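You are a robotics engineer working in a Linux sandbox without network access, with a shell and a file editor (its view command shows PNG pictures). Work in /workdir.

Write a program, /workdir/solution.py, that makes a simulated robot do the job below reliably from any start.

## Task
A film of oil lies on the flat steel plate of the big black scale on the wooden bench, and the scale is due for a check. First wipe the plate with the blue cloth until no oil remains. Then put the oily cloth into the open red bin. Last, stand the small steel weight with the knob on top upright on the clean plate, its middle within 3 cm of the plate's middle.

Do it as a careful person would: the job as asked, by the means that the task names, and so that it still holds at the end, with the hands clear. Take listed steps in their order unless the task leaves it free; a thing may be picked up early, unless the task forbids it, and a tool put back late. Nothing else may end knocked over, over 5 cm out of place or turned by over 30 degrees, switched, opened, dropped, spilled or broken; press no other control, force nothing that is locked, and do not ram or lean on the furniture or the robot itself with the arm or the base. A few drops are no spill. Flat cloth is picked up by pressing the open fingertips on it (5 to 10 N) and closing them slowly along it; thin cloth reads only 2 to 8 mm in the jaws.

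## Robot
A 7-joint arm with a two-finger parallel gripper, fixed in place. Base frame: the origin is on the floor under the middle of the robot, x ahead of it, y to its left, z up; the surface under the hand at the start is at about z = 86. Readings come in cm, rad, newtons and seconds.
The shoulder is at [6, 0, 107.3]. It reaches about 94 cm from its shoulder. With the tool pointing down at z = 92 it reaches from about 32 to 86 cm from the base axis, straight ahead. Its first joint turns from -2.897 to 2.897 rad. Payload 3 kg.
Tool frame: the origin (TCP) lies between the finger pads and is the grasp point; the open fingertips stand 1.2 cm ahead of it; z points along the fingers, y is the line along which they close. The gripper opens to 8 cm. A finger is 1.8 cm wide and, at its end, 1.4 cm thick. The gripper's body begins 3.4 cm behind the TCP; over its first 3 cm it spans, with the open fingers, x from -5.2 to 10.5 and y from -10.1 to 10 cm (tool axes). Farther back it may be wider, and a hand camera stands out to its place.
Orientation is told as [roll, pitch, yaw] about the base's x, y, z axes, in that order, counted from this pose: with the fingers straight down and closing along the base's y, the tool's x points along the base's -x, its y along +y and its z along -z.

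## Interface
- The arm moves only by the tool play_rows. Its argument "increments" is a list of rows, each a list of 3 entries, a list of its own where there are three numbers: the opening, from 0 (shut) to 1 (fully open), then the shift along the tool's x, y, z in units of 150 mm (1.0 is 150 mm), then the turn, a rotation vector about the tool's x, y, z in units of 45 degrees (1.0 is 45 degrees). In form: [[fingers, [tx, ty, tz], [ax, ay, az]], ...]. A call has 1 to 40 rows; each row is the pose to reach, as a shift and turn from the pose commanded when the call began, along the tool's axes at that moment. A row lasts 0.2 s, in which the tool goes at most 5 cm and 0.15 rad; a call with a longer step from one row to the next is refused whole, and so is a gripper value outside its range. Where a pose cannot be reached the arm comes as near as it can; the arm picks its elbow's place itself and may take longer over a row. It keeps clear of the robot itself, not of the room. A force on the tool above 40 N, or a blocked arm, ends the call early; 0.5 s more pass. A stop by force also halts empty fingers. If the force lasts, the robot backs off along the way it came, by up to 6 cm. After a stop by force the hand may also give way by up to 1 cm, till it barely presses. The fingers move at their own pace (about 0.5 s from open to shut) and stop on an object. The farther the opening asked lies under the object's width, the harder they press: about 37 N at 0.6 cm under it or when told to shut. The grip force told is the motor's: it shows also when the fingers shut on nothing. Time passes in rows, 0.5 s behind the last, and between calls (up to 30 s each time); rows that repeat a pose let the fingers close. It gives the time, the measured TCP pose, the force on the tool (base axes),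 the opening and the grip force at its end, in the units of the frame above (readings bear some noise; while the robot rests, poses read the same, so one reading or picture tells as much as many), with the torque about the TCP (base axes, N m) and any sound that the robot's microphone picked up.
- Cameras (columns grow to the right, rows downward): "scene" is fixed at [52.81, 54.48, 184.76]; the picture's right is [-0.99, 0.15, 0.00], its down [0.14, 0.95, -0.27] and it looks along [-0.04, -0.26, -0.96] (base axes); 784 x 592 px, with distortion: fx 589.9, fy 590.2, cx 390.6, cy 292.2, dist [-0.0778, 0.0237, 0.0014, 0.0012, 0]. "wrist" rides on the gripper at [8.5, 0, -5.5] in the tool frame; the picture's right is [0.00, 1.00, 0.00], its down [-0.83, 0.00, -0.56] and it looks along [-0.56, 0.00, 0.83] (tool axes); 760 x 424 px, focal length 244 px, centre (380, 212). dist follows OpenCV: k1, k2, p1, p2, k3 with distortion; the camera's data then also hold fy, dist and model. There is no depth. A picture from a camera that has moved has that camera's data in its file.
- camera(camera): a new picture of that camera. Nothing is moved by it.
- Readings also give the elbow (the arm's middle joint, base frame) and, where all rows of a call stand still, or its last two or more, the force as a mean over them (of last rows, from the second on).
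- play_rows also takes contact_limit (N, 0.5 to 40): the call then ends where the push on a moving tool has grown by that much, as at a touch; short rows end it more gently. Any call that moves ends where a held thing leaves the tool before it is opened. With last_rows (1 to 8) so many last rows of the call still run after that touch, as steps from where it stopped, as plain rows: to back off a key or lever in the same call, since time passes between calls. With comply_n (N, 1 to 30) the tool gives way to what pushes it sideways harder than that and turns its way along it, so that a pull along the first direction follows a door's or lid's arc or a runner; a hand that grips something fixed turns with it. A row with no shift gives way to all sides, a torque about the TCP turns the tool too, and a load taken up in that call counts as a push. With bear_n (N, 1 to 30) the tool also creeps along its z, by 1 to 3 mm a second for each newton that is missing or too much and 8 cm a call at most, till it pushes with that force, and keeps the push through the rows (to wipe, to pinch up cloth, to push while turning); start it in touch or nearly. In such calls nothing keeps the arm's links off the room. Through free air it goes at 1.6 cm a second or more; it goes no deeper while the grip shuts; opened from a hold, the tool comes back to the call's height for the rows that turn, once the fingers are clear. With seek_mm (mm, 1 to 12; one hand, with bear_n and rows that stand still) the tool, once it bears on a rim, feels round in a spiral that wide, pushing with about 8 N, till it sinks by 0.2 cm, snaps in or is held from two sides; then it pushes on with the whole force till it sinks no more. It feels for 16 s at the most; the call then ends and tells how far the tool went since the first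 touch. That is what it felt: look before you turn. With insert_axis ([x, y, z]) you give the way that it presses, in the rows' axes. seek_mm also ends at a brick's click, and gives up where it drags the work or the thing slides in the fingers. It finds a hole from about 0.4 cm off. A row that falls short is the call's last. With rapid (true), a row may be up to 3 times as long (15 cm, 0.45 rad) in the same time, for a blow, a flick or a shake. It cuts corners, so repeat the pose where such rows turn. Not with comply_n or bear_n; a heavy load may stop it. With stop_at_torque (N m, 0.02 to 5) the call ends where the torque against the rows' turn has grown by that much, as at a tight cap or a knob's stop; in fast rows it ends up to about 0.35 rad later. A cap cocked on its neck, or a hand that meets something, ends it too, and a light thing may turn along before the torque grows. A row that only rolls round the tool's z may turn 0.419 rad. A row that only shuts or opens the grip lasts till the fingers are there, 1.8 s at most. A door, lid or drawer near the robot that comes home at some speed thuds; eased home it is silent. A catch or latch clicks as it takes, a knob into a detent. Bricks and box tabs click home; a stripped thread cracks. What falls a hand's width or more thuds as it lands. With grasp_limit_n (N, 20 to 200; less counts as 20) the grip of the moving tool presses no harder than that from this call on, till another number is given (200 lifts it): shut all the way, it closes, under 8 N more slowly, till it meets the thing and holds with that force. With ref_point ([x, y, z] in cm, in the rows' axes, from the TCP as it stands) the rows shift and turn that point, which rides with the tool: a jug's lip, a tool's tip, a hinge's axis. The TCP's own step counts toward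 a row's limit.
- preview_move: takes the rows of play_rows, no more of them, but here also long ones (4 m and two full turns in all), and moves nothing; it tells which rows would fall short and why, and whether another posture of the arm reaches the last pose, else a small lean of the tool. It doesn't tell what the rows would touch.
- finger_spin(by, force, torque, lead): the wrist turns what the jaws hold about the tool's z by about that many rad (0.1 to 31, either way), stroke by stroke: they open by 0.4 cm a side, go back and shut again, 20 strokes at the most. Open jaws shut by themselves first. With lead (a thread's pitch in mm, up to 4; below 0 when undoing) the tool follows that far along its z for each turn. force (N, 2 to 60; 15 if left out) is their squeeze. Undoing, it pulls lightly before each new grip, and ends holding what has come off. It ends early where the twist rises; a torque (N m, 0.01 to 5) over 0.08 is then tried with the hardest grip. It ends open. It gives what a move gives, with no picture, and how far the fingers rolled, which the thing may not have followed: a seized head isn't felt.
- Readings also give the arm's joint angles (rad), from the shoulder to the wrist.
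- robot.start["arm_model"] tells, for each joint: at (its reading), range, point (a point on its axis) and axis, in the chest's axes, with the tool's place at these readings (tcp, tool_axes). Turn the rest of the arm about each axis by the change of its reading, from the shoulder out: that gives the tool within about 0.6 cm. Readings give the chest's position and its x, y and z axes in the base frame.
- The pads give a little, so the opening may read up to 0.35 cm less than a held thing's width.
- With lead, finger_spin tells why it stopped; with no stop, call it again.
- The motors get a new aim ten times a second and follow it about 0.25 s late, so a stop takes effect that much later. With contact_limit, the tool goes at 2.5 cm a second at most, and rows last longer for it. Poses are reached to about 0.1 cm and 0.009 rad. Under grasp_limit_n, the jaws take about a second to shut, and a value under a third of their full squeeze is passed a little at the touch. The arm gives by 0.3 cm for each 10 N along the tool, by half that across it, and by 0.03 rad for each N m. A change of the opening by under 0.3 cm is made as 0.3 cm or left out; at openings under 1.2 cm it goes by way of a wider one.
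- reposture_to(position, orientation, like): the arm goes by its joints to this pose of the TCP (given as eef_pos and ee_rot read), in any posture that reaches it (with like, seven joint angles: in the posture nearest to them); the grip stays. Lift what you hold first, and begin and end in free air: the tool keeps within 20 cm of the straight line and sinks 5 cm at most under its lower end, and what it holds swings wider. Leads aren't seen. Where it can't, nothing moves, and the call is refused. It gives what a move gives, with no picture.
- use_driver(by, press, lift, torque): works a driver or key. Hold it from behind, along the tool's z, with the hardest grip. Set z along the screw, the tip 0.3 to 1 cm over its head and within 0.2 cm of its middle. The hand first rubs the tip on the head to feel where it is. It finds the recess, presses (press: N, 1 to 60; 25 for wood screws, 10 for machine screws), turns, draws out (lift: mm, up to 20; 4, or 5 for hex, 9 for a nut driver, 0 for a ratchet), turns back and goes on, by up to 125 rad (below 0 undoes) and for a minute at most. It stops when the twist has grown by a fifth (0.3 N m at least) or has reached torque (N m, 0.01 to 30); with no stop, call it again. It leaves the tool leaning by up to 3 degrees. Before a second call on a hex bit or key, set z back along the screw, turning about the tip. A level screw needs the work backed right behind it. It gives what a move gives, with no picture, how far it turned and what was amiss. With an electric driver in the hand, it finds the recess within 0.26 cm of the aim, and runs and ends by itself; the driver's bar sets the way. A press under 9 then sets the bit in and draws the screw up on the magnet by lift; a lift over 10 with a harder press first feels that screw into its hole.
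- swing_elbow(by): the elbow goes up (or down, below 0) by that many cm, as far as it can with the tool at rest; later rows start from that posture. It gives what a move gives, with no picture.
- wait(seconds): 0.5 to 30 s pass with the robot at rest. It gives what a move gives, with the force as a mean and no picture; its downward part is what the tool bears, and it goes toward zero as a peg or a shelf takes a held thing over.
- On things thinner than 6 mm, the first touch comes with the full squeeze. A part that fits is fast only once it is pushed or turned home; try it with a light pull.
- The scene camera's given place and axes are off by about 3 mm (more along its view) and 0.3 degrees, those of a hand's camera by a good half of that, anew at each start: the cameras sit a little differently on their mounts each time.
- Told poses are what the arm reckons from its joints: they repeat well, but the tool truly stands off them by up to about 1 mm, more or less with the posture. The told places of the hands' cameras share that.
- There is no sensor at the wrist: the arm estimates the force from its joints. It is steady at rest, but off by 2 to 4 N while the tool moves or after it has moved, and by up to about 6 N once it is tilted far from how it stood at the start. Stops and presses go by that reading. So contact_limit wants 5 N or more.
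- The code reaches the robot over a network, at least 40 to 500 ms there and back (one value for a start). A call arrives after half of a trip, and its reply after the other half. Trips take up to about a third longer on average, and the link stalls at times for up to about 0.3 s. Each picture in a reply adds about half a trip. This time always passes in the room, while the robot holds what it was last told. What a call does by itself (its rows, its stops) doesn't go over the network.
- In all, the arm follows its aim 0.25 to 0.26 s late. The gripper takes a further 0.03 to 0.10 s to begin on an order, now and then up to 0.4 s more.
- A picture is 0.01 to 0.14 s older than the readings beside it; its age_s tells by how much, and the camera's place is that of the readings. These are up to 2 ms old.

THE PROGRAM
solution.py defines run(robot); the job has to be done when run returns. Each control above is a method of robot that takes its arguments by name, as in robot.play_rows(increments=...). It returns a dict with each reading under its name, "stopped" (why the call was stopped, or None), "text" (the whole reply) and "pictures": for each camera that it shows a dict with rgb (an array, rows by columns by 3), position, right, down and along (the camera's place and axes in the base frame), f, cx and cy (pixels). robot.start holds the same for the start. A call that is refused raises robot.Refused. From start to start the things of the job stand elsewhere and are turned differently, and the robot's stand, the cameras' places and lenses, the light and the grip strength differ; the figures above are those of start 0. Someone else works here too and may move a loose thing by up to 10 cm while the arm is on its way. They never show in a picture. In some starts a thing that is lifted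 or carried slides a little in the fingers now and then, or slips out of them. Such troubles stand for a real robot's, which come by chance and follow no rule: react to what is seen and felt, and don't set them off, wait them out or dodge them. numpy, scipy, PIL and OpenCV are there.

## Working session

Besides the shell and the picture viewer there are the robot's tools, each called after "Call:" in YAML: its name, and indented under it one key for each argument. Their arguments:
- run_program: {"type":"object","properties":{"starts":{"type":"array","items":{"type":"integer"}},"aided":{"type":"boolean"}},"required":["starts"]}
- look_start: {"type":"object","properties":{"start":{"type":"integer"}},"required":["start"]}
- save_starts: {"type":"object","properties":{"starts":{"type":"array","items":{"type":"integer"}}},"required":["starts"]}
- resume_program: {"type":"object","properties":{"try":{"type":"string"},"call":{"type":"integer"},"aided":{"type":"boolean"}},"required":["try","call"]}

Start 0 reads:
time_s: 0.0
eef_pos: [51.74, 18.55, 122.46]
ee_rot: [0.004, 0.002, -0.002]
force: [0.0, 0.0, 0.0]
torque: [0.0, 0.0, 0.0]
finger_gap: 8.01
gripper_force: 0.0
joint angles: [0.351, -0.213, 0.03, 1.913, 0.01, 1.442, 0.38]
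elbow: [7.2, 0.69, 139.91]
chest position: [0.02, 0.01, 107.32]
chest axes: [[1.0, 0.0, 0.0], [0.0, 1.0, 0.0], [0.0, 0.0, 1.0]]
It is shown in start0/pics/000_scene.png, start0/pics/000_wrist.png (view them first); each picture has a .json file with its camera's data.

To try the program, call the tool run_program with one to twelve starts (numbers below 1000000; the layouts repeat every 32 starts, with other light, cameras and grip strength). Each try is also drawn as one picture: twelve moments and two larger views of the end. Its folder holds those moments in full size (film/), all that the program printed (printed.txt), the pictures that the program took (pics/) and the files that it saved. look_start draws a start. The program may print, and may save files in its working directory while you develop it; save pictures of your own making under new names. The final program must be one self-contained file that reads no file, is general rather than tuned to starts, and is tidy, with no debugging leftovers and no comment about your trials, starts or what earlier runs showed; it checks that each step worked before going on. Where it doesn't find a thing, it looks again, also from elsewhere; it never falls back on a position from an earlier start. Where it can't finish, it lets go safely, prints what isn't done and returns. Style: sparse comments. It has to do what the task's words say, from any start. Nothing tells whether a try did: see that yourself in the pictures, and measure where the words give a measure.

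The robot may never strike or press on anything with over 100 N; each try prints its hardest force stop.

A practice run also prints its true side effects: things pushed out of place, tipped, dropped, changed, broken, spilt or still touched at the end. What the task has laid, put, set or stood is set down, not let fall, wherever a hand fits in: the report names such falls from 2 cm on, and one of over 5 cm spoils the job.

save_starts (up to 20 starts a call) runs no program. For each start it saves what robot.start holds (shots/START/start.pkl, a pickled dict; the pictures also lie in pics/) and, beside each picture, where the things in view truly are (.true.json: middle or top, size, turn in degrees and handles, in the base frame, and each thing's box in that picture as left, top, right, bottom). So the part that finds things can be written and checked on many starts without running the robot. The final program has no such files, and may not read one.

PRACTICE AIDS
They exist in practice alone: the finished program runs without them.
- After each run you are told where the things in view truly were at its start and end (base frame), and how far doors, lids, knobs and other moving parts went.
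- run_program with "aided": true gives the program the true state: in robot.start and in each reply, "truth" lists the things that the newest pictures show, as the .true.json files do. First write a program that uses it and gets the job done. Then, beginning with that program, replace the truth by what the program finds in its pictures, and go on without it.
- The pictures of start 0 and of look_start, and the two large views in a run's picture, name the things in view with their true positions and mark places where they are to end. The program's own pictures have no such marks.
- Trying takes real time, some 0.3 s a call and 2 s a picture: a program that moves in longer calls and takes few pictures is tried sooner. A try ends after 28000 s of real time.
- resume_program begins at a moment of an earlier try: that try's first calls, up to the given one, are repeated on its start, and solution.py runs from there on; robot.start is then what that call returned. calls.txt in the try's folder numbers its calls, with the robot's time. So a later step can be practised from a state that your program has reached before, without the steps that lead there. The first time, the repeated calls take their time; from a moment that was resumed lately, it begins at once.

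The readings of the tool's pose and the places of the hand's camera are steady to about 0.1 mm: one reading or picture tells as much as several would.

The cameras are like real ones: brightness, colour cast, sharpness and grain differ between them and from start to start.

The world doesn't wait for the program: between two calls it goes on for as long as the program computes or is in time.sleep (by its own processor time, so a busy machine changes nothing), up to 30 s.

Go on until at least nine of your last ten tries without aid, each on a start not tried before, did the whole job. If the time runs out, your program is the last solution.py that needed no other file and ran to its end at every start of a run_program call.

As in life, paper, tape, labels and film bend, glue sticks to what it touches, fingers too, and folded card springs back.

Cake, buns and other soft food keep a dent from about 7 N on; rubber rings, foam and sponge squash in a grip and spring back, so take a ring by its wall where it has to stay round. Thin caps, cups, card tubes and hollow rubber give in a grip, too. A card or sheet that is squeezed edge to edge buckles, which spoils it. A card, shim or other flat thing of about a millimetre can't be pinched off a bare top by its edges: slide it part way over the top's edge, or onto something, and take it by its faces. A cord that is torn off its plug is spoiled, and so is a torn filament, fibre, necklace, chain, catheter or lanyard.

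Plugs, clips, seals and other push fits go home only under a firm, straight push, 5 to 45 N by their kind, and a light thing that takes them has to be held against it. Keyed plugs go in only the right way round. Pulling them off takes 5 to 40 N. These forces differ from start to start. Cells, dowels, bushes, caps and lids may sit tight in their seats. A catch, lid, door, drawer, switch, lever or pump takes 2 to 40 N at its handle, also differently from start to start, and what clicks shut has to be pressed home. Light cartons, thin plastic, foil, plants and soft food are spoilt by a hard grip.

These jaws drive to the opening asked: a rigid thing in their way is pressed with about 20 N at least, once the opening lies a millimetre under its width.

```bash
cd /workdir; ls -laR . | head -50; cat start0/pics/*.json; nproc; free -g; python3 -c "import cv2, scipy, numpy; print(cv2.__version__, scipy.__version__, numpy.__version__)"
```

```text
.:
total 16
drwxr-xr-x  4 agent agent 4096 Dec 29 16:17 .
drwxr-xr-x 22 root  root  4096 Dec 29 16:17 ..
drwxr-xr-x  2 agent agent 4096 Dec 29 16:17 pics
drwxr-xr-x  3 agent agent 4096 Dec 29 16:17 start0

./pics:
total 8
drwxr-xr-x 2 agent agent 4096 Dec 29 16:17 .
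drwxr-xr-x 4 agent agent 4096 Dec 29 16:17 ..

./start0:
total 12
drwxr-xr-x 3 agent agent 4096 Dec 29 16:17 .
drwxr-xr-x 4 agent agent 4096 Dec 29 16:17 ..
drwxr-xr-x 2 agent agent 4096 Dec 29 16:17 pics

./start0/pics:
total 1028
drwxr-xr-x 2 agent agent   4096 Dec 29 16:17 .
drwxr-xr-x 3 agent agent   4096 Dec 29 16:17 ..
-rw-r--r-- 1 agent agent    272 Jan  1  1970 000_scene.json
-rw-r--r-- 1 agent agent 614064 Jan  1  1970 000_scene.png
-rw-r--r-- 1 agent agent    192 Jan  1  1970 000_wrist.json
-rw-r--r-- 1 agent agent 420176 Jan  1  1970 000_wrist.png
{"position": [52.81, 54.48, 184.76], "right": [-0.9887, 0.1501, 0.0], "down": [0.1447, 0.9529, -0.2666], "along": [-0.04, -0.2636, -0.9638], "f": 589.9, "cx": 390.6, "cy": 292.2, "fy": 590.2, "dist": [-0.0778, 0.0237, 0.0014, 0.0012, 0], "model": "radial", "age_s": 0.041}{"position": [43.21, 18.53, 127.92], "right": [0.0013, 1.0, 0.002], "down": [0.8274, -0.0022, 0.5617], "along": [0.5617, 0.0009, -0.8274], "f": 243.6, "cx": 380.0, "cy": 212.0, "age_s": 0.035}2
               total        used        free      shared  buff/cache   available
Mem:               3           0           3           0           0           3
Swap:              0           0           0
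4.12.0 1.16.1 2.3.5
```

View /workdir/start0/pics/000_scene.png

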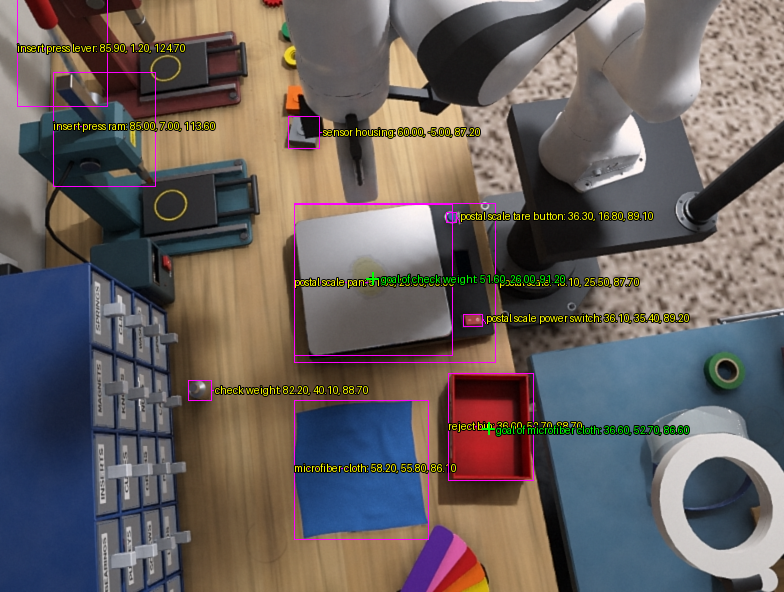

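View /workdir/start0/pics/000_wrist.png

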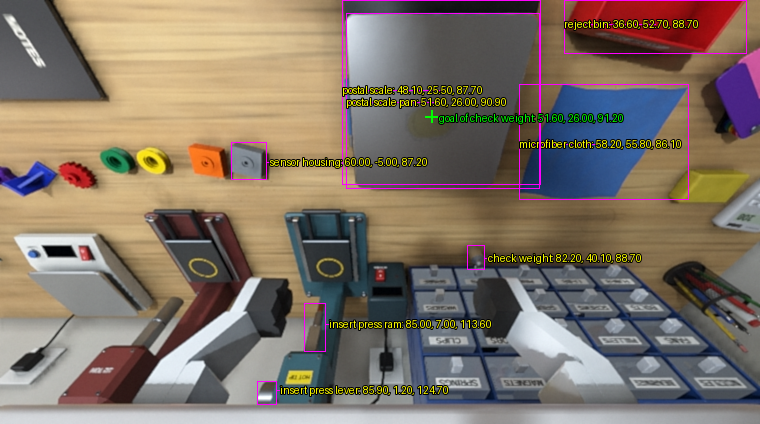

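Call:
save_starts:
  starts: [0,1,2,3,4,5,6,7,8,9,10,11,12,13,14,15,16,17,18,19]

```text
shots/0: start.pkl, pics/000_scene.true.json, pics/000_wrist.true.json
shots/1: start.pkl, pics/000_scene.true.json, pics/000_wrist.true.json
shots/2: start.pkl, pics/000_scene.true.json, pics/000_wrist.true.json
shots/3: start.pkl, pics/000_scene.true.json, pics/000_wrist.true.json
shots/4: start.pkl, pics/000_scene.true.json, pics/000_wrist.true.json
shots/5: start.pkl, pics/000_scene.true.json, pics/000_wrist.true.json
shots/6: start.pkl, pics/000_scene.true.json, pics/000_wrist.true.json
shots/7: start.pkl, pics/000_scene.true.json, pics/000_wrist.true.json
shots/8: start.pkl, pics/000_scene.true.json, pics/000_wrist.true.json
shots/9: start.pkl, pics/000_scene.true.json, pics/000_wrist.true.json
shots/10: start.pkl, pics/000_scene.true.json, pics/000_wrist.true.json
shots/11: start.pkl, pics/000_scene.true.json, pics/000_wrist.true.json
shots/12: start.pkl, pics/000_scene.true.json, pics/000_wrist.true.json
shots/13: start.pkl, pics/000_scene.true.json, pics/000_wrist.true.json
shots/14: start.pkl, pics/000_scene.true.json, pics/000_wrist.true.json
shots/15: start.pkl, pics/000_scene.true.json, pics/000_wrist.true.json
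shots/16: start.pkl, pics/000_scene.true.json, pics/000_wrist.true.json
shots/17: start.pkl, pics/000_scene.true.json, pics/000_wrist.true.json
shots/18: start.pkl, pics/000_scene.true.json, pics/000_wrist.true.json
shots/19: start.pkl, pics/000_scene.true.json, pics/000_wrist.true.json
```

```bash
cd /workdir; ls -R shots/0; cat shots/0/pics/*.true.json; python3 -c "
import pickle
s=pickle.load(open('shots/0/start.pkl','rb'))
for k,v in s.items():
    if k=='pictures':
        for c,p in v.items(): print(c,{a:(b if a!='rgb' else b.shape) for a,b in p.items()})
    else: print(k,repr(v))
"
```

```text
shots/0:
pics
start.pkl

shots/0/pics:
000_scene.json
000_scene.png
000_scene.true.json
000_wrist.json
000_wrist.png
000_wrist.true.json
{"time_s": 0.0, "things": [{"name": "microfiber cloth", "centre": [58.2, 55.8, 86.1], "corners": [[68.1, 65.5, 86.1], [48.4, 66.1, 86.2], [47.9, 46.6, 86.1], [67.1, 45.9, 86.1]], "top_z": 86.3, "own_corners": [[48.4, 66.1, 86.2], [47.9, 46.6, 86.1], [67.1, 45.9, 86.1], [68.1, 65.5, 86.1]], "lies_open": 1.0, "box": [294, 400, 428, 539]}, {"name": "reject bin", "centre": [36.6, 52.7, 88.7], "size": [16.0, 12.0, 5.5], "yaw": 81.0, "tilt": 0, "foot_top_z": [86.0, 91.5], "box": [448, 373, 533, 480]}, {"name": "check weight", "centre": [82.2, 40.1, 88.7], "size": [2.8, 2.7, 5.4], "yaw": -180.0, "tilt": 0, "foot_top_z": [86.0, 91.4], "box": [188, 380, 211, 400]}, {"name": "postal scale pan top", "top": [51.6, 26.0, 91.2], "size": [22.0, 22.0], "yaw": -90.0}, {"name": "postal scale pan", "centre": [51.6, 26.0, 90.9], "moves": "slides", "axis": [0.0, 0.0, -1.0], "now": 0.0, "shut_open": [-0.1, 0.9], "box": [294, 204, 452, 355]}, {"name": "postal scale", "centre": [48.1, 25.5, 87.7], "size": [24.9, 31.2, 3.4], "yaw": -90.0, "tilt": 0, "foot_top_z":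 [86.0, 89.4], "box": [294, 203, 495, 362]}, {"name": "insert press ram", "centre": [85.0, 7.0, 113.6], "moves": "slides", "axis": [0.0, 0.0, -1.0], "now": -0.0, "shut_open": [-0.2, 7.2], "box": [53, 72, 155, 186]}, {"name": "postal scale tare button", "centre": [36.3, 16.8, 89.1], "handles": [[36.2, 16.8, 89.4]], "moves": "slides", "axis": [0.23, 0.0, -0.97], "now": -0.0, "shut_open": [0.0, 0.2], "box": [446, 212, 456, 222]}, {"name": "insert press lever", "centre": [85.9, 1.2, 124.7], "handles": [[84.5, 1.2, 132.8]], "moves": "turns", "axis": [0.0, -1.0, 0.0], "pivot": [88.0, 1.2, 112.7], "now": -0.0, "shut_open": [0.0, 75.0], "box": [17, -10, 107, 106]}, {"name": "postal scale power switch", "centre": [36.1, 35.4, 89.2], "handles": [[35.9, 35.4, 89.5]], "moves": "turns", "axis": [0.0, 1.0, 0.0], "pivot": [36.1, 35.4, 89.0], "now": -9.0, "shut_open": [-9.0, 9.0], "box": [463, 314, 482, 326]}, {"name": "sensor housing", "centre": [60.0, -5.0, 87.2], "size": [5.0, 5.0, 2.4], "yaw": -107.0, "tilt": 0, "foot_top_z": [86.0, 88.3], "box": [288, 116, 319, 148]}]}{"time_s": 0.0, "things": [{"name": "microfiber cloth", "centre": [58.2, 55.8, 86.1], "corners": [[68.1, 65.5, 86.1], [48.4, 66.1, 86.2], [47.9, 46.6, 86.1], [67.1, 45.9, 86.1]], "top_z": 86.3, "own_corners": [[48.4, 66.1, 86.2], [47.9, 46.6, 86.1], [67.1, 45.9, 86.1], [68.1, 65.5, 86.1]], "lies_open": 1.0, "box": [519, 84, 688, 199]}, {"name": "reject bin", "centre": [36.6, 52.7, 88.7], "size": [16.0, 12.0, 5.5], "yaw": 81.0, "tilt": 0, "foot_top_z": [86.0, 91.5], "box": [564, 0, 746, 53]}, {"name": "check weight", "centre": [82.2, 40.1, 88.7], "size": [2.8, 2.7, 5.4], "yaw": -180.0, "tilt": 0, "foot_top_z": [86.0, 91.4], "box": [467, 245, 484, 269]}, {"name": "postal scale pan top", "top": [51.6, 26.0, 91.2], "size":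 [22.0, 22.0], "yaw": -90.0}, {"name": "postal scale pan", "centre": [51.6, 26.0, 90.9], "moves": "slides", "axis": [0.0, 0.0, -1.0], "now": 0.0, "shut_open": [-0.1, 0.9], "box": [346, 13, 539, 188]}, {"name": "postal scale", "centre": [48.1, 25.5, 87.7], "size": [24.9, 31.2, 3.4], "yaw": -90.0, "tilt": 0, "foot_top_z": [86.0, 89.4], "box": [342, 0, 540, 184]}, {"name": "insert press ram", "centre": [85.0, 7.0, 113.6], "moves": "slides", "axis": [0.0, 0.0, -1.0], "now": -0.0, "shut_open": [-0.2, 7.2], "box": [304, 303, 325, 351]}, {"name": "postal scale tare button", "centre": [36.3, 16.8, 89.1], "handles": [[36.2, 16.8, 89.4]], "moves": "slides", "axis": [0.23, 0.0, -0.97], "now": -0.0, "shut_open": [0.0, 0.2]}, {"name": "insert press lever", "centre": [85.9, 1.2, 124.7], "handles": [[84.5, 1.2, 132.8]], "moves": "turns", "axis": [0.0, -1.0, 0.0], "pivot": [88.0, 1.2, 112.7], "now": -0.0, "shut_open": [0.0, 75.0], "box": [257, 381, 276, 404]}, {"name": "postal scale power switch", "centre": [36.1, 35.4, 89.2], "handles": [[35.9, 35.4, 89.5]], "moves": "turns", "axis": [0.0, 1.0, 0.0], "pivot": [36.1, 35.4, 89.0], "now": -9.0, "shut_open": [-9.0, 9.0]}, {"name": "sensor housing", "centre": [60.0, -5.0, 87.2], "size": [5.0, 5.0, 2.4], "yaw": -107.0, "tilt": 0, "foot_top_z": [86.0, 88.3], "box": [231, 142, 266, 179]}]}stopped None
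text 'time_s: 0.0\neef_pos: [51.74, 18.55, 122.46]\nee_rot: [0.004, 0.002, -0.002]\nforce: [0.0, 0.0, 0.0]\ntorque: [0.0, 0.0, 0.0]\nfinger_gap: 8.01\ngripper_force: 0.0\njoint angles: [0.351, -0.213, 0.03, 1.913, 0.01, 1.442, 0.38]\nelbow: [7.2, 0.69, 139.91]\nchest position: [0.02, 0.01, 107.32]\nchest axes: [[1.0, 0.0, 0.0], [0.0, 1.0, 0.0], [0.0, 0.0, 1.0]]'
time_s 0.0
eef_pos [51.74, 18.55, 122.46]
ee_rot [0.004, 0.002, -0.002]
force [0.0, 0.0, 0.0]
torque [0.0, 0.0, 0.0]
finger_gap 8.01
gripper_force 0.0
joint angles [0.351, -0.213, 0.03, 1.913, 0.01, 1.442, 0.38]
elbow [7.2, 0.69, 139.91]
chest position [0.02, 0.01, 107.32]
chest axes [[1.0, 0.0, 0.0], [0.0, 1.0, 0.0], [0.0, 0.0, 1.0]]
scene {'position': array([ 52.81,  54.48, 184.76]), 'right': array([-0.9887,  0.1501,  0.    ]), 'down': array([ 0.1447,  0.9529, -0.2666]), 'along': array([-0.04  , -0.2636, -0.9638]), 'f': 589.9, 'cx': 390.6, 'cy': 292.2, 'fy': 590.2, 'dist': array([-0.0778,  0.0237,  0.0014,  0.0012,  0.    ]), 'model': 'radial', 'age_s': 0.041, 'rgb': (592, 784, 3)}
wrist {'position': array([ 43.21,  18.53, 127.92]), 'right': array([0.0013, 1.    , 0.002 ]), 'down': array([ 0.8274, -0.0022,  0.5617]), 'along': array([ 0.5617,  0.0009, -0.8274]), 'f': 243.6, 'cx': 380.0, 'cy': 212.0, 'age_s': 0.035, 'rgb': (424, 760, 3)}
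arm_model {'at': [0.34994, -0.21223, 0.03019, 1.91218, 0.00977, 1.44182, 0.37978], 'range': [[-2.86234, 2.86234], [-1.72788, 1.72788], [-2.86234, 2.86234], [0.10472, 3.03687], [-2.86234, 2.86234], [-0.57596, 3.12414], [-3.64774, 2.07694]], 'point': [[6.0, 0.0, 0.0], [6.0, 0.0, 0.0], [-0.25, -2.28, 30.89], [7.23, 0.72, 32.63], [43.58, 15.24, 35.86], [43.58, 15.24, 35.86], [51.75, 18.52, 25.16]], 'axis': [[0.0, 0.0, 1.0], [-0.3429, 0.9394, 0.0], [-0.1979, -0.0722, 0.9776], [-0.3705, 0.9288, -0.0064], [0.9214, 0.3666, -0.1289], [-0.3693, 0.9293, 0.0033], [-0.0015, 0.003, -1.0]], 'slides': [False, False, False, False, False, False, False], 'tcp': [51.73, 18.55, 15.16], 'tool_axes': [[-1.0, 0.0016, 0.0015], [0.0016, 1.0, 0.003], [-0.0015, 0.003, -1.0]]}
```

Call:
save_starts:
  starts: [20,21,22,23,24,25,26,27,28,29,30,31,32,33,34,35,36,37,38,39]

```text
shots/20: start.pkl, pics/000_scene.true.json, pics/000_wrist.true.json
shots/21: start.pkl, pics/000_scene.true.json, pics/000_wrist.true.json
shots/22: start.pkl, pics/000_scene.true.json, pics/000_wrist.true.json
shots/23: start.pkl, pics/000_scene.true.json, pics/000_wrist.true.json
shots/24: start.pkl, pics/000_scene.true.json, pics/000_wrist.true.json
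shots/25: start.pkl, pics/000_scene.true.json, pics/000_wrist.true.json
shots/26: start.pkl, pics/000_scene.true.json, pics/000_wrist.true.json
shots/27: start.pkl, pics/000_scene.true.json, pics/000_wrist.true.json
shots/28: start.pkl, pics/000_scene.true.json, pics/000_wrist.true.json
shots/29: start.pkl, pics/000_scene.true.json, pics/000_wrist.true.json
shots/30: start.pkl, pics/000_scene.true.json, pics/000_wrist.true.json
shots/31: start.pkl, pics/000_scene.true.json, pics/000_wrist.true.json
shots/32: start.pkl, pics/000_scene.true.json, pics/000_wrist.true.json
shots/33: start.pkl, pics/000_scene.true.json, pics/000_wrist.true.json
shots/34: start.pkl, pics/000_scene.true.json, pics/000_wrist.true.json
shots/35: start.pkl, pics/000_scene.true.json, pics/000_wrist.true.json
shots/36: start.pkl, pics/000_scene.true.json, pics/000_wrist.true.json
shots/37: start.pkl, pics/000_scene.true.json, pics/000_wrist.true.json
shots/38: start.pkl, pics/000_scene.true.json, pics/000_wrist.true.json
shots/39: start.pkl, pics/000_scene.true.json, pics/000_wrist.true.json
```

```bash
cd /workdir; mkdir -p dev out; cat > dev/tab.py <<'E'
import pickle,json,sys,numpy as np,glob
for i in sorted(int(p.split('/')[1]) for p in glob.glob('shots/*')):
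    s=pickle.load(open(f'shots/{i}/start.pkl','rb'))
    T={}
    for c in ('scene','wrist'):
        for t in json.load(open(f'shots/{i}/pics/000_{c}.true.json'))['things']:
            T.setdefault(t['name'],t).setdefault('seen','')
            T[t['name']]['seen']+=c[0]
    g=lambda n,k:T.get(n,{}).get(k)
    print(i,'eef',s['eef_pos'],'cam',s['pictures']['scene']['position'].round(0).tolist(),'ch',s['chest position'])
    print('    cloth',g('microfiber cloth','centre'),g('microfiber cloth','seen'),'bin',g('reject bin','centre'),g('reject bin','size'),g('reject bin','yaw'),g('reject bin','seen'),'w',g('check weight','centre'),g('check weight','size'),g('check weight','seen'),'pan',g('postal scale pan top','top'),g('postal scale pan top','size'),g('postal scale pan top','yaw'))
E
python3 dev/tab.py
```

```text
0 eef [51.74, 18.55, 122.46] cam [53.0, 54.0, 185.0] ch [0.02, 0.01, 107.32]
    cloth [58.2, 55.8, 86.1] sw bin [36.6, 52.7, 88.7] [16.0, 12.0, 5.5] 81.0 sw w [82.2, 40.1, 88.7] [2.8, 2.7, 5.4] sw pan [51.6, 26.0, 91.2] [22.0, 22.0] -90.0
1 eef [36.68, 10.47, 119.37] cam [41.0, 51.0, 187.0] ch [-0.01, -0.0, 107.29]
    cloth [53.2, 55.8, 86.1] sw bin [32.2, 59.8, 88.7] [16.0, 12.0, 5.5] 27.0 sw w [66.0, 36.9, 88.7] [2.8, 2.7, 5.4] sw pan [46.6, 26.0, 91.2] [22.0, 22.0] -90.0
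2 eef [26.65, 40.54, 115.23] cam [64.0, 35.0, 187.0] ch [0.0, -0.0, 107.3]
    cloth [58.2, 45.8, 86.1] sw bin [37.6, 50.7, 88.7] [16.0, 12.0, 5.5] 124.0 sw w [78.1, 41.3, 88.7] [2.8, 2.7, 5.4] sw pan [51.6, 16.0, 91.2] [22.0, 22.0] -90.0
3 eef [40.14, 11.54, 120.07] cam [64.0, 44.0, 181.0] ch [-0.01, -0.02, 107.29]
    cloth [53.2, 50.8, 86.1] sw bin [31.6, 45.4, 88.7] [16.0, 12.0, 5.5] 70.0 sw w [70.2, 23.8, 88.7] [2.8, 2.7, 5.4] sw pan [46.6, 21.0, 91.2] [22.0, 22.0] -90.0
4 eef [9.3, 39.29, 121.55] cam [42.0, 57.0, 189.0] ch [0.01, 0.02, 107.31]
    cloth [58.2, 55.8, 86.1] sw bin [37.7, 51.8, 88.7] [16.0, 12.0, 5.5] -57.0 sw w [76.8, 55.8, 88.7] [2.8, 2.7, 5.4] sw pan [51.6, 26.0, 91.2] [22.0, 22.0] -90.0
5 eef [23.22, 39.43, 118.82] cam [37.0, 63.0, 179.0] ch [0.0, -0.01, 107.3]
    cloth [53.2, 50.8, 86.1] sw bin [32.5, 49.8, 88.7] [16.0, 12.0, 5.5] 79.0 sw w [71.8, 44.0, 88.7] [2.8, 2.7, 5.4] sw pan [46.6, 21.0, 91.2] [22.0, 22.0] -90.0
6 eef [10.21, 39.93, 117.01] cam [45.0, 41.0, 185.0] ch [-0.01, 0.0, 107.28]
    cloth [58.2, 50.8, 86.1] sw bin [36.0, 45.3, 88.7] [16.0, 12.0, 5.5] 85.0 sw w [70.5, 43.7, 88.7] [2.8, 2.7, 5.4] sw pan [51.6, 21.0, 91.2] [22.0, 22.0] -90.0
7 eef [40.19, 19.5, 116.25] cam [60.0, 28.0, 183.0] ch [0.02, -0.0, 107.29]
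    cloth [58.2, 55.8, 86.1] sw bin [39.3, 56.6, 88.7] [16.0, 12.0, 5.5] -74.0 sw w [72.0, 37.8, 88.7] [2.8, 2.7, 5.4] sw pan [51.6, 26.0, 91.2] [22.0, 22.0] -90.0
8 eef [24.98, 40.2, 117.75] cam [60.0, 17.0, 179.0] ch [0.01, -0.01, 107.28]
    cloth [53.2, 45.8, 86.1] sw bin [33.8, 43.8, 88.7] [16.0, 12.0, 5.5] 93.0 sw w [66.0, 22.0, 88.7] [2.8, 2.7, 5.4] sw pan [46.6, 16.0, 91.2] [22.0, 22.0] -90.0
9 eef [10.86, 31.76, 116.79] cam [66.0, 21.0, 183.0] ch [-0.0, -0.01, 107.3]
    cloth [48.2, 45.8, 86.1] sw bin [28.7, 45.8, 88.7] [16.0, 12.0, 5.5] 12.0 sw w [74.1, 26.3, 88.7] [2.8, 2.7, 5.4] sw pan [41.6, 16.0, 91.2] [22.0, 22.0] -90.0
10 eef [40.24, 34.37, 118.35] cam [79.0, 26.0, 179.0] ch [0.01, -0.01, 107.3]
    cloth [58.2, 45.8, 86.1] sw bin [39.0, 45.6, 88.7] [16.0, 12.0, 5.5] -102.0 sw w [75.0, 43.9, 88.7] [2.8, 2.7, 5.4] sw pan [51.6, 16.0, 91.2] [22.0, 22.0] -90.0
11 eef [14.45, 38.45, 116.34] cam [49.0, 8.0, 180.0] ch [-0.01, -0.0, 107.29]
    cloth [53.2, 50.8, 86.1] sw bin [32.2, 51.0, 88.7] [16.0, 12.0, 5.5] -15.0 sw w [64.4, 25.0, 88.7] [2.8, 2.7, 5.4] sw pan [46.6, 21.0, 91.2] [22.0, 22.0] -90.0
12 eef [24.36, 41.95, 116.32] cam [64.0, 20.0, 182.0] ch [0.01, -0.02, 107.31]
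    cloth [48.2, 45.8, 86.1] sw bin [29.4, 47.7, 88.7] [16.0, 12.0, 5.5] 92.0 sw w [70.1, 40.0, 88.7] [2.8, 2.7, 5.4] sw pan [41.6, 16.0, 91.2] [22.0, 22.0] -90.0
13 eef [23.06, 45.8, 112.81] cam [52.0, 10.0, 187.0] ch [0.0, -0.01, 107.31]
    cloth [48.2, 45.8, 86.1] sw bin [26.6, 46.5, 88.7] [16.0, 12.0, 5.5] -176.0 sw w [68.7, 47.8, 88.7] [2.8, 2.7, 5.4] sw pan [41.6, 16.0, 91.2] [22.0, 22.0] -90.0
14 eef [37.54, 34.7, 116.73] cam [81.0, 37.0, 183.0] ch [-0.0, -0.01, 107.3]
    cloth [58.2, 50.8, 86.1] sw bin [38.7, 53.4, 88.7] [16.0, 12.0, 5.5] 98.0 sw w [83.8, 45.9, 88.7] [2.8, 2.7, 5.4] sw pan [51.6, 21.0, 91.2] [22.0, 22.0] -90.0
15 eef [41.77, 10.57, 120.04] cam [46.0, 25.0, 189.0] ch [-0.0, -0.01, 107.29]
    cloth [53.2, 50.8, 86.1] sw bin [32.1, 56.0, 88.7] [16.0, 12.0, 5.5] -117.0 sw w [75.7, 45.2, 88.7] [2.8, 2.7, 5.4] sw pan [46.6, 21.0, 91.2] [22.0, 22.0] -90.0
16 eef [30.11, 37.21, 121.49] cam [54.0, 7.0, 187.0] ch [0.01, -0.01, 107.3]
    cloth [53.2, 45.8, 86.1] sw bin [33.4, 44.3, 88.7] [16.0, 12.0, 5.5] -104.0 sw w [74.1, 48.3, 88.7] [2.8, 2.7, 5.4] sw pan [46.6, 16.0, 91.2] [22.0, 22.0] -90.0
17 eef [31.76, 43.85, 115.34] cam [65.0, 16.0, 180.0] ch [-0.01, 0.01, 107.28]
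    cloth [53.2, 45.8, 86.1] sw bin [32.2, 40.9, 88.7] [16.0, 12.0, 5.5] -27.0 sw w [67.5, 39.7, 88.7] [2.8, 2.7, 5.4] sw pan [46.6, 16.0, 91.2] [22.0, 22.0] -90.0
18 eef [42.68, -6.35, 113.11] cam [31.0, 26.0, 190.0] ch [0.01, 0.01, 107.29]
    cloth [53.2, 50.8, 86.1] sw bin [33.0, 47.4, 88.7] [16.0, 12.0, 5.5] 61.0 sw w [75.3, 16.5, 88.7] [2.8, 2.7, 5.4] sw pan [46.6, 21.0, 91.2] [22.0, 22.0] -90.0
19 eef [40.63, 2.89, 121.0] cam [45.0, 41.0, 190.0] ch [0.01, -0.0, 107.31]
    cloth [53.2, 50.8, 86.1] sw bin [31.6, 56.6, 88.7] [16.0, 12.0, 5.5] 85.0 sw w [72.6, 15.5, 88.7] [2.8, 2.7, 5.4] sw pan [46.6, 21.0, 91.2] [22.0, 22.0] -90.0
20 eef [24.81, 50.19, 118.95] cam [37.0, 30.0, 191.0] ch [0.0, -0.0, 107.29]
    cloth [53.2, 50.8, 86.1] sw bin [31.7, 43.7, 88.7] [16.0, 12.0, 5.5] -104.0 sw w [70.6, 57.0, 88.7] [2.8, 2.7, 5.4] sw pan [46.6, 21.0, 91.2] [22.0, 22.0] -90.0
21 eef [9.33, 47.55, 118.55] cam [16.0, 55.0, 181.0] ch [0.0, -0.0, 107.29]
    cloth [53.2, 55.8, 86.1] sw bin [34.6, 57.1, 88.7] [16.0, 12.0, 5.5] -99.0 sw w [72.6, 34.7, 88.7] [2.8, 2.7, 5.4] sw pan [46.6, 26.0, 91.2] [22.0, 22.0] -90.0
22 eef [45.6, 15.84, 115.29] cam [40.0, 47.0, 185.0] ch [-0.01, 0.02, 107.3]
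    cloth [53.2, 50.8, 86.1] sw bin [32.2, 44.2, 88.7] [16.0, 12.0, 5.5] 42.0 sw w [75.6, 25.8, 88.7] [2.8, 2.7, 5.4] sw pan [46.6, 21.0, 91.2] [22.0, 22.0] -90.0
23 eef [43.66, 22.99, 120.42] cam [42.0, 42.0, 186.0] ch [0.0, -0.01, 107.3]
    cloth [58.2, 55.8, 86.1] sw bin [36.9, 58.2, 88.7] [16.0, 12.0, 5.5] -176.0 sw w [74.1, 50.8, 88.7] [2.8, 2.7, 5.4] sw pan [51.6, 26.0, 91.2] [22.0, 22.0] -90.0
24 eef [15.05, 35.82, 116.74] cam [21.0, 40.0, 183.0] ch [0.02, 0.01, 107.31]
    cloth [58.2, 50.8, 86.1] sw bin [38.7, 53.9, 88.7] [16.0, 12.0, 5.5] 99.0 sw w [75.9, 23.1, 88.7] [2.8, 2.7, 5.4] sw pan [51.6, 21.0, 91.2] [22.0, 22.0] -90.0
25 eef [30.58, -40.94, 121.05] cam [-4.0, -50.0, 180.0] ch [0.0, 0.02, 107.29]
    cloth [45.8, -48.2, 86.1] sw bin [39.4, -26.8, 88.7] [16.0, 12.0, 5.5] 111.0 sw w [36.2, -66.8, 88.7] [2.8, 2.7, 5.4] sw pan [16.0, -41.6, 91.2] [22.0, 22.0] 180.0
26 eef [32.51, 25.04, 118.01] cam [37.0, -9.0, 185.0] ch [0.01, 0.01, 107.3]
    cloth [66.5, -1.7, 86.1] sw bin [49.9, 11.3, 88.7] [16.0, 12.0, 5.5] -131.0 sw w [54.9, -8.0, 88.7] [2.8, 2.7, 5.4] sw pan [40.7, -18.1, 91.2] [22.0, 22.0] -135.0
27 eef [30.3, 24.34, 114.83] cam [54.0, 39.0, 187.0] ch [-0.01, 0.0, 107.3]
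    cloth [53.2, 50.8, 86.1] sw bin [29.7, 57.1, 88.7] [16.0, 12.0, 5.5] -86.0 sw w [67.4, 53.9, 88.7] [2.8, 2.7, 5.4] sw pan [46.6, 21.0, 91.2] [22.0, 22.0] -90.0
28 eef [52.85, -2.14, 114.11] cam [53.0, 31.0, 185.0] ch [-0.01, 0.01, 107.3]
    cloth [53.2, 45.8, 86.1] sw bin [34.5, 48.2, 88.7] [16.0, 12.0, 5.5] 89.0 sw w [67.5, 45.3, 88.7] [2.8, 2.7, 5.4] sw pan [46.6, 16.0, 91.2] [22.0, 22.0] -90.0
29 eef [41.73, 20.53, 115.04] cam [45.0, 65.0, 183.0] ch [0.0, -0.0, 107.31]
    cloth [53.2, 55.8, 86.1] sw bin [34.0, 57.9, 88.7] [16.0, 12.0, 5.5] -107.0 sw w [74.8, 33.4, 88.7] [2.8, 2.7, 5.4] sw pan [46.6, 26.0, 91.2] [22.0, 22.0] -90.0
30 eef [54.14, -2.48, 123.49] cam [47.0, 55.0, 188.0] ch [-0.01, -0.01, 107.32]
    cloth [53.2, 50.8, 86.1] sw bin [32.7, 53.2, 88.7] [16.0, 12.0, 5.5] 108.0 sw w [79.3, 23.1, 88.7] [2.8, 2.7, 5.4] sw pan [46.6, 21.0, 91.2] [22.0, 22.0] -90.0
31 eef [26.17, 40.84, 116.29] cam [55.0, 20.0, 186.0] ch [0.02, 0.0, 107.31]
    cloth [58.2, 50.8, 86.1] sw bin [37.7, 50.7, 88.7] [16.0, 12.0, 5.5] 134.0 sw w [79.7, 41.6, 88.7] [2.8, 2.7, 5.4] sw pan [51.6, 21.0, 91.2] [22.0, 22.0] -90.0
32 eef [22.57, 32.41, 121.17] cam [34.0, 41.0, 185.0] ch [0.01, -0.01, 107.31]
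    cloth [58.2, 55.8, 86.1] sw bin [36.6, 52.7, 88.7] [16.0, 12.0, 5.5] 81.0 sw w [82.2, 40.1, 88.7] [2.8, 2.7, 5.4] sw pan [51.6, 26.0, 91.2] [22.0, 22.0] -90.0
33 eef [41.0, 26.62, 116.88] cam [58.0, 41.0, 186.0] ch [-0.01, 0.0, 107.3]
    cloth [53.2, 55.8, 86.1] sw bin [32.2, 59.8, 88.7] [16.0, 12.0, 5.5] 27.0 sw w [66.0, 36.9, 88.7] [2.8, 2.7, 5.4] sw pan [46.6, 26.0, 91.2] [22.0, 22.0] -90.0
34 eef [32.37, 26.0, 120.64] cam [52.0, 47.0, 187.0] ch [0.0, -0.0, 107.33]
    cloth [58.2, 45.8, 86.1] sw bin [37.6, 50.7, 88.7] [16.0, 12.0, 5.5] 124.0 sw w [78.1, 41.3, 88.7] [2.8, 2.7, 5.4] sw pan [51.6, 16.0, 91.2] [22.0, 22.0] -90.0
35 eef [41.65, 35.21, 118.44] cam [49.0, 45.0, 184.0] ch [0.0, 0.0, 107.29]
    cloth [53.2, 50.8, 86.1] sw bin [31.6, 45.4, 88.7] [16.0, 12.0, 5.5] 70.0 sw w [70.2, 23.8, 88.7] [2.8, 2.7, 5.4] sw pan [46.6, 21.0, 91.2] [22.0, 22.0] -90.0
36 eef [47.83, 8.11, 117.75] cam [66.0, 47.0, 186.0] ch [0.0, 0.01, 107.31]
    cloth [58.2, 55.8, 86.1] sw bin [37.7, 51.8, 88.7] [16.0, 12.0, 5.5] -57.0 sw w [76.8, 55.8, 88.7] [2.8, 2.7, 5.4] sw pan [51.6, 26.0, 91.2] [22.0, 22.0] -90.0
37 eef [7.71, 39.68, 117.38] cam [38.0, 45.0, 186.0] ch [0.01, 0.01, 107.32]
    cloth [53.2, 50.8, 86.1] sw bin [32.5, 49.8, 88.7] [16.0, 12.0, 5.5] 79.0 sw w [71.8, 44.0, 88.7] [2.8, 2.7, 5.4] sw pan [46.6, 21.0, 91.2] [22.0, 22.0] -90.0
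38 eef [51.04, 18.84, 120.63] cam [41.0, 44.0, 183.0] ch [-0.01, -0.02, 107.3]
    cloth [58.2, 50.8, 86.1] sw bin [36.0, 45.3, 88.7] [16.0, 12.0, 5.5] 84.0 sw w [70.5, 43.7, 88.7] [2.8, 2.7, 5.4] sw pan [51.6, 21.0, 91.2] [22.0, 22.0] -90.0
39 eef [30.66, 26.77, 114.8] cam [47.0, 45.0, 184.0] ch [-0.01, -0.02, 107.31]
    cloth [58.2, 55.8, 86.1] sw bin [39.3, 56.6, 88.7] [16.0, 12.0, 5.5] -74.0 sw w [72.0, 37.8, 88.7] [2.8, 2.7, 5.4] sw pan [51.6, 26.0, 91.2] [22.0, 22.0] -90.0
```

```bash
cd /workdir; cat > dev/sheet.py <<'E'
import pickle,sys,numpy as np,cv2
cam=sys.argv[1]; ids=[int(a) for a in sys.argv[3:]]
ims=[]
for i in ids:
    s=pickle.load(open(f'shots/{i}/start.pkl','rb'))
    im=np.ascontiguousarray(s['pictures'][cam]['rgb'][...,::-1])
    cv2.putText(im,str(i),(10,30),0,1,(0,255,255),2)
    ims.append(cv2.resize(im,(653,493) if cam=='scene' else (653,364),interpolation=cv2.INTER_AREA))
while len(ims)%3: ims.append(ims[0]*0)
cv2.imwrite(sys.argv[2],np.vstack([np.hstack(ims[k:k+3]) for k in range(0,len(ims),3)]))
E
python3 dev/sheet.py scene out/a.png 0 1 2 3 4 5 6 7 8; python3 dev/sheet.py scene out/b.png 9 11 13 14 18 21 24 25 26
```

```text
(no output)
```

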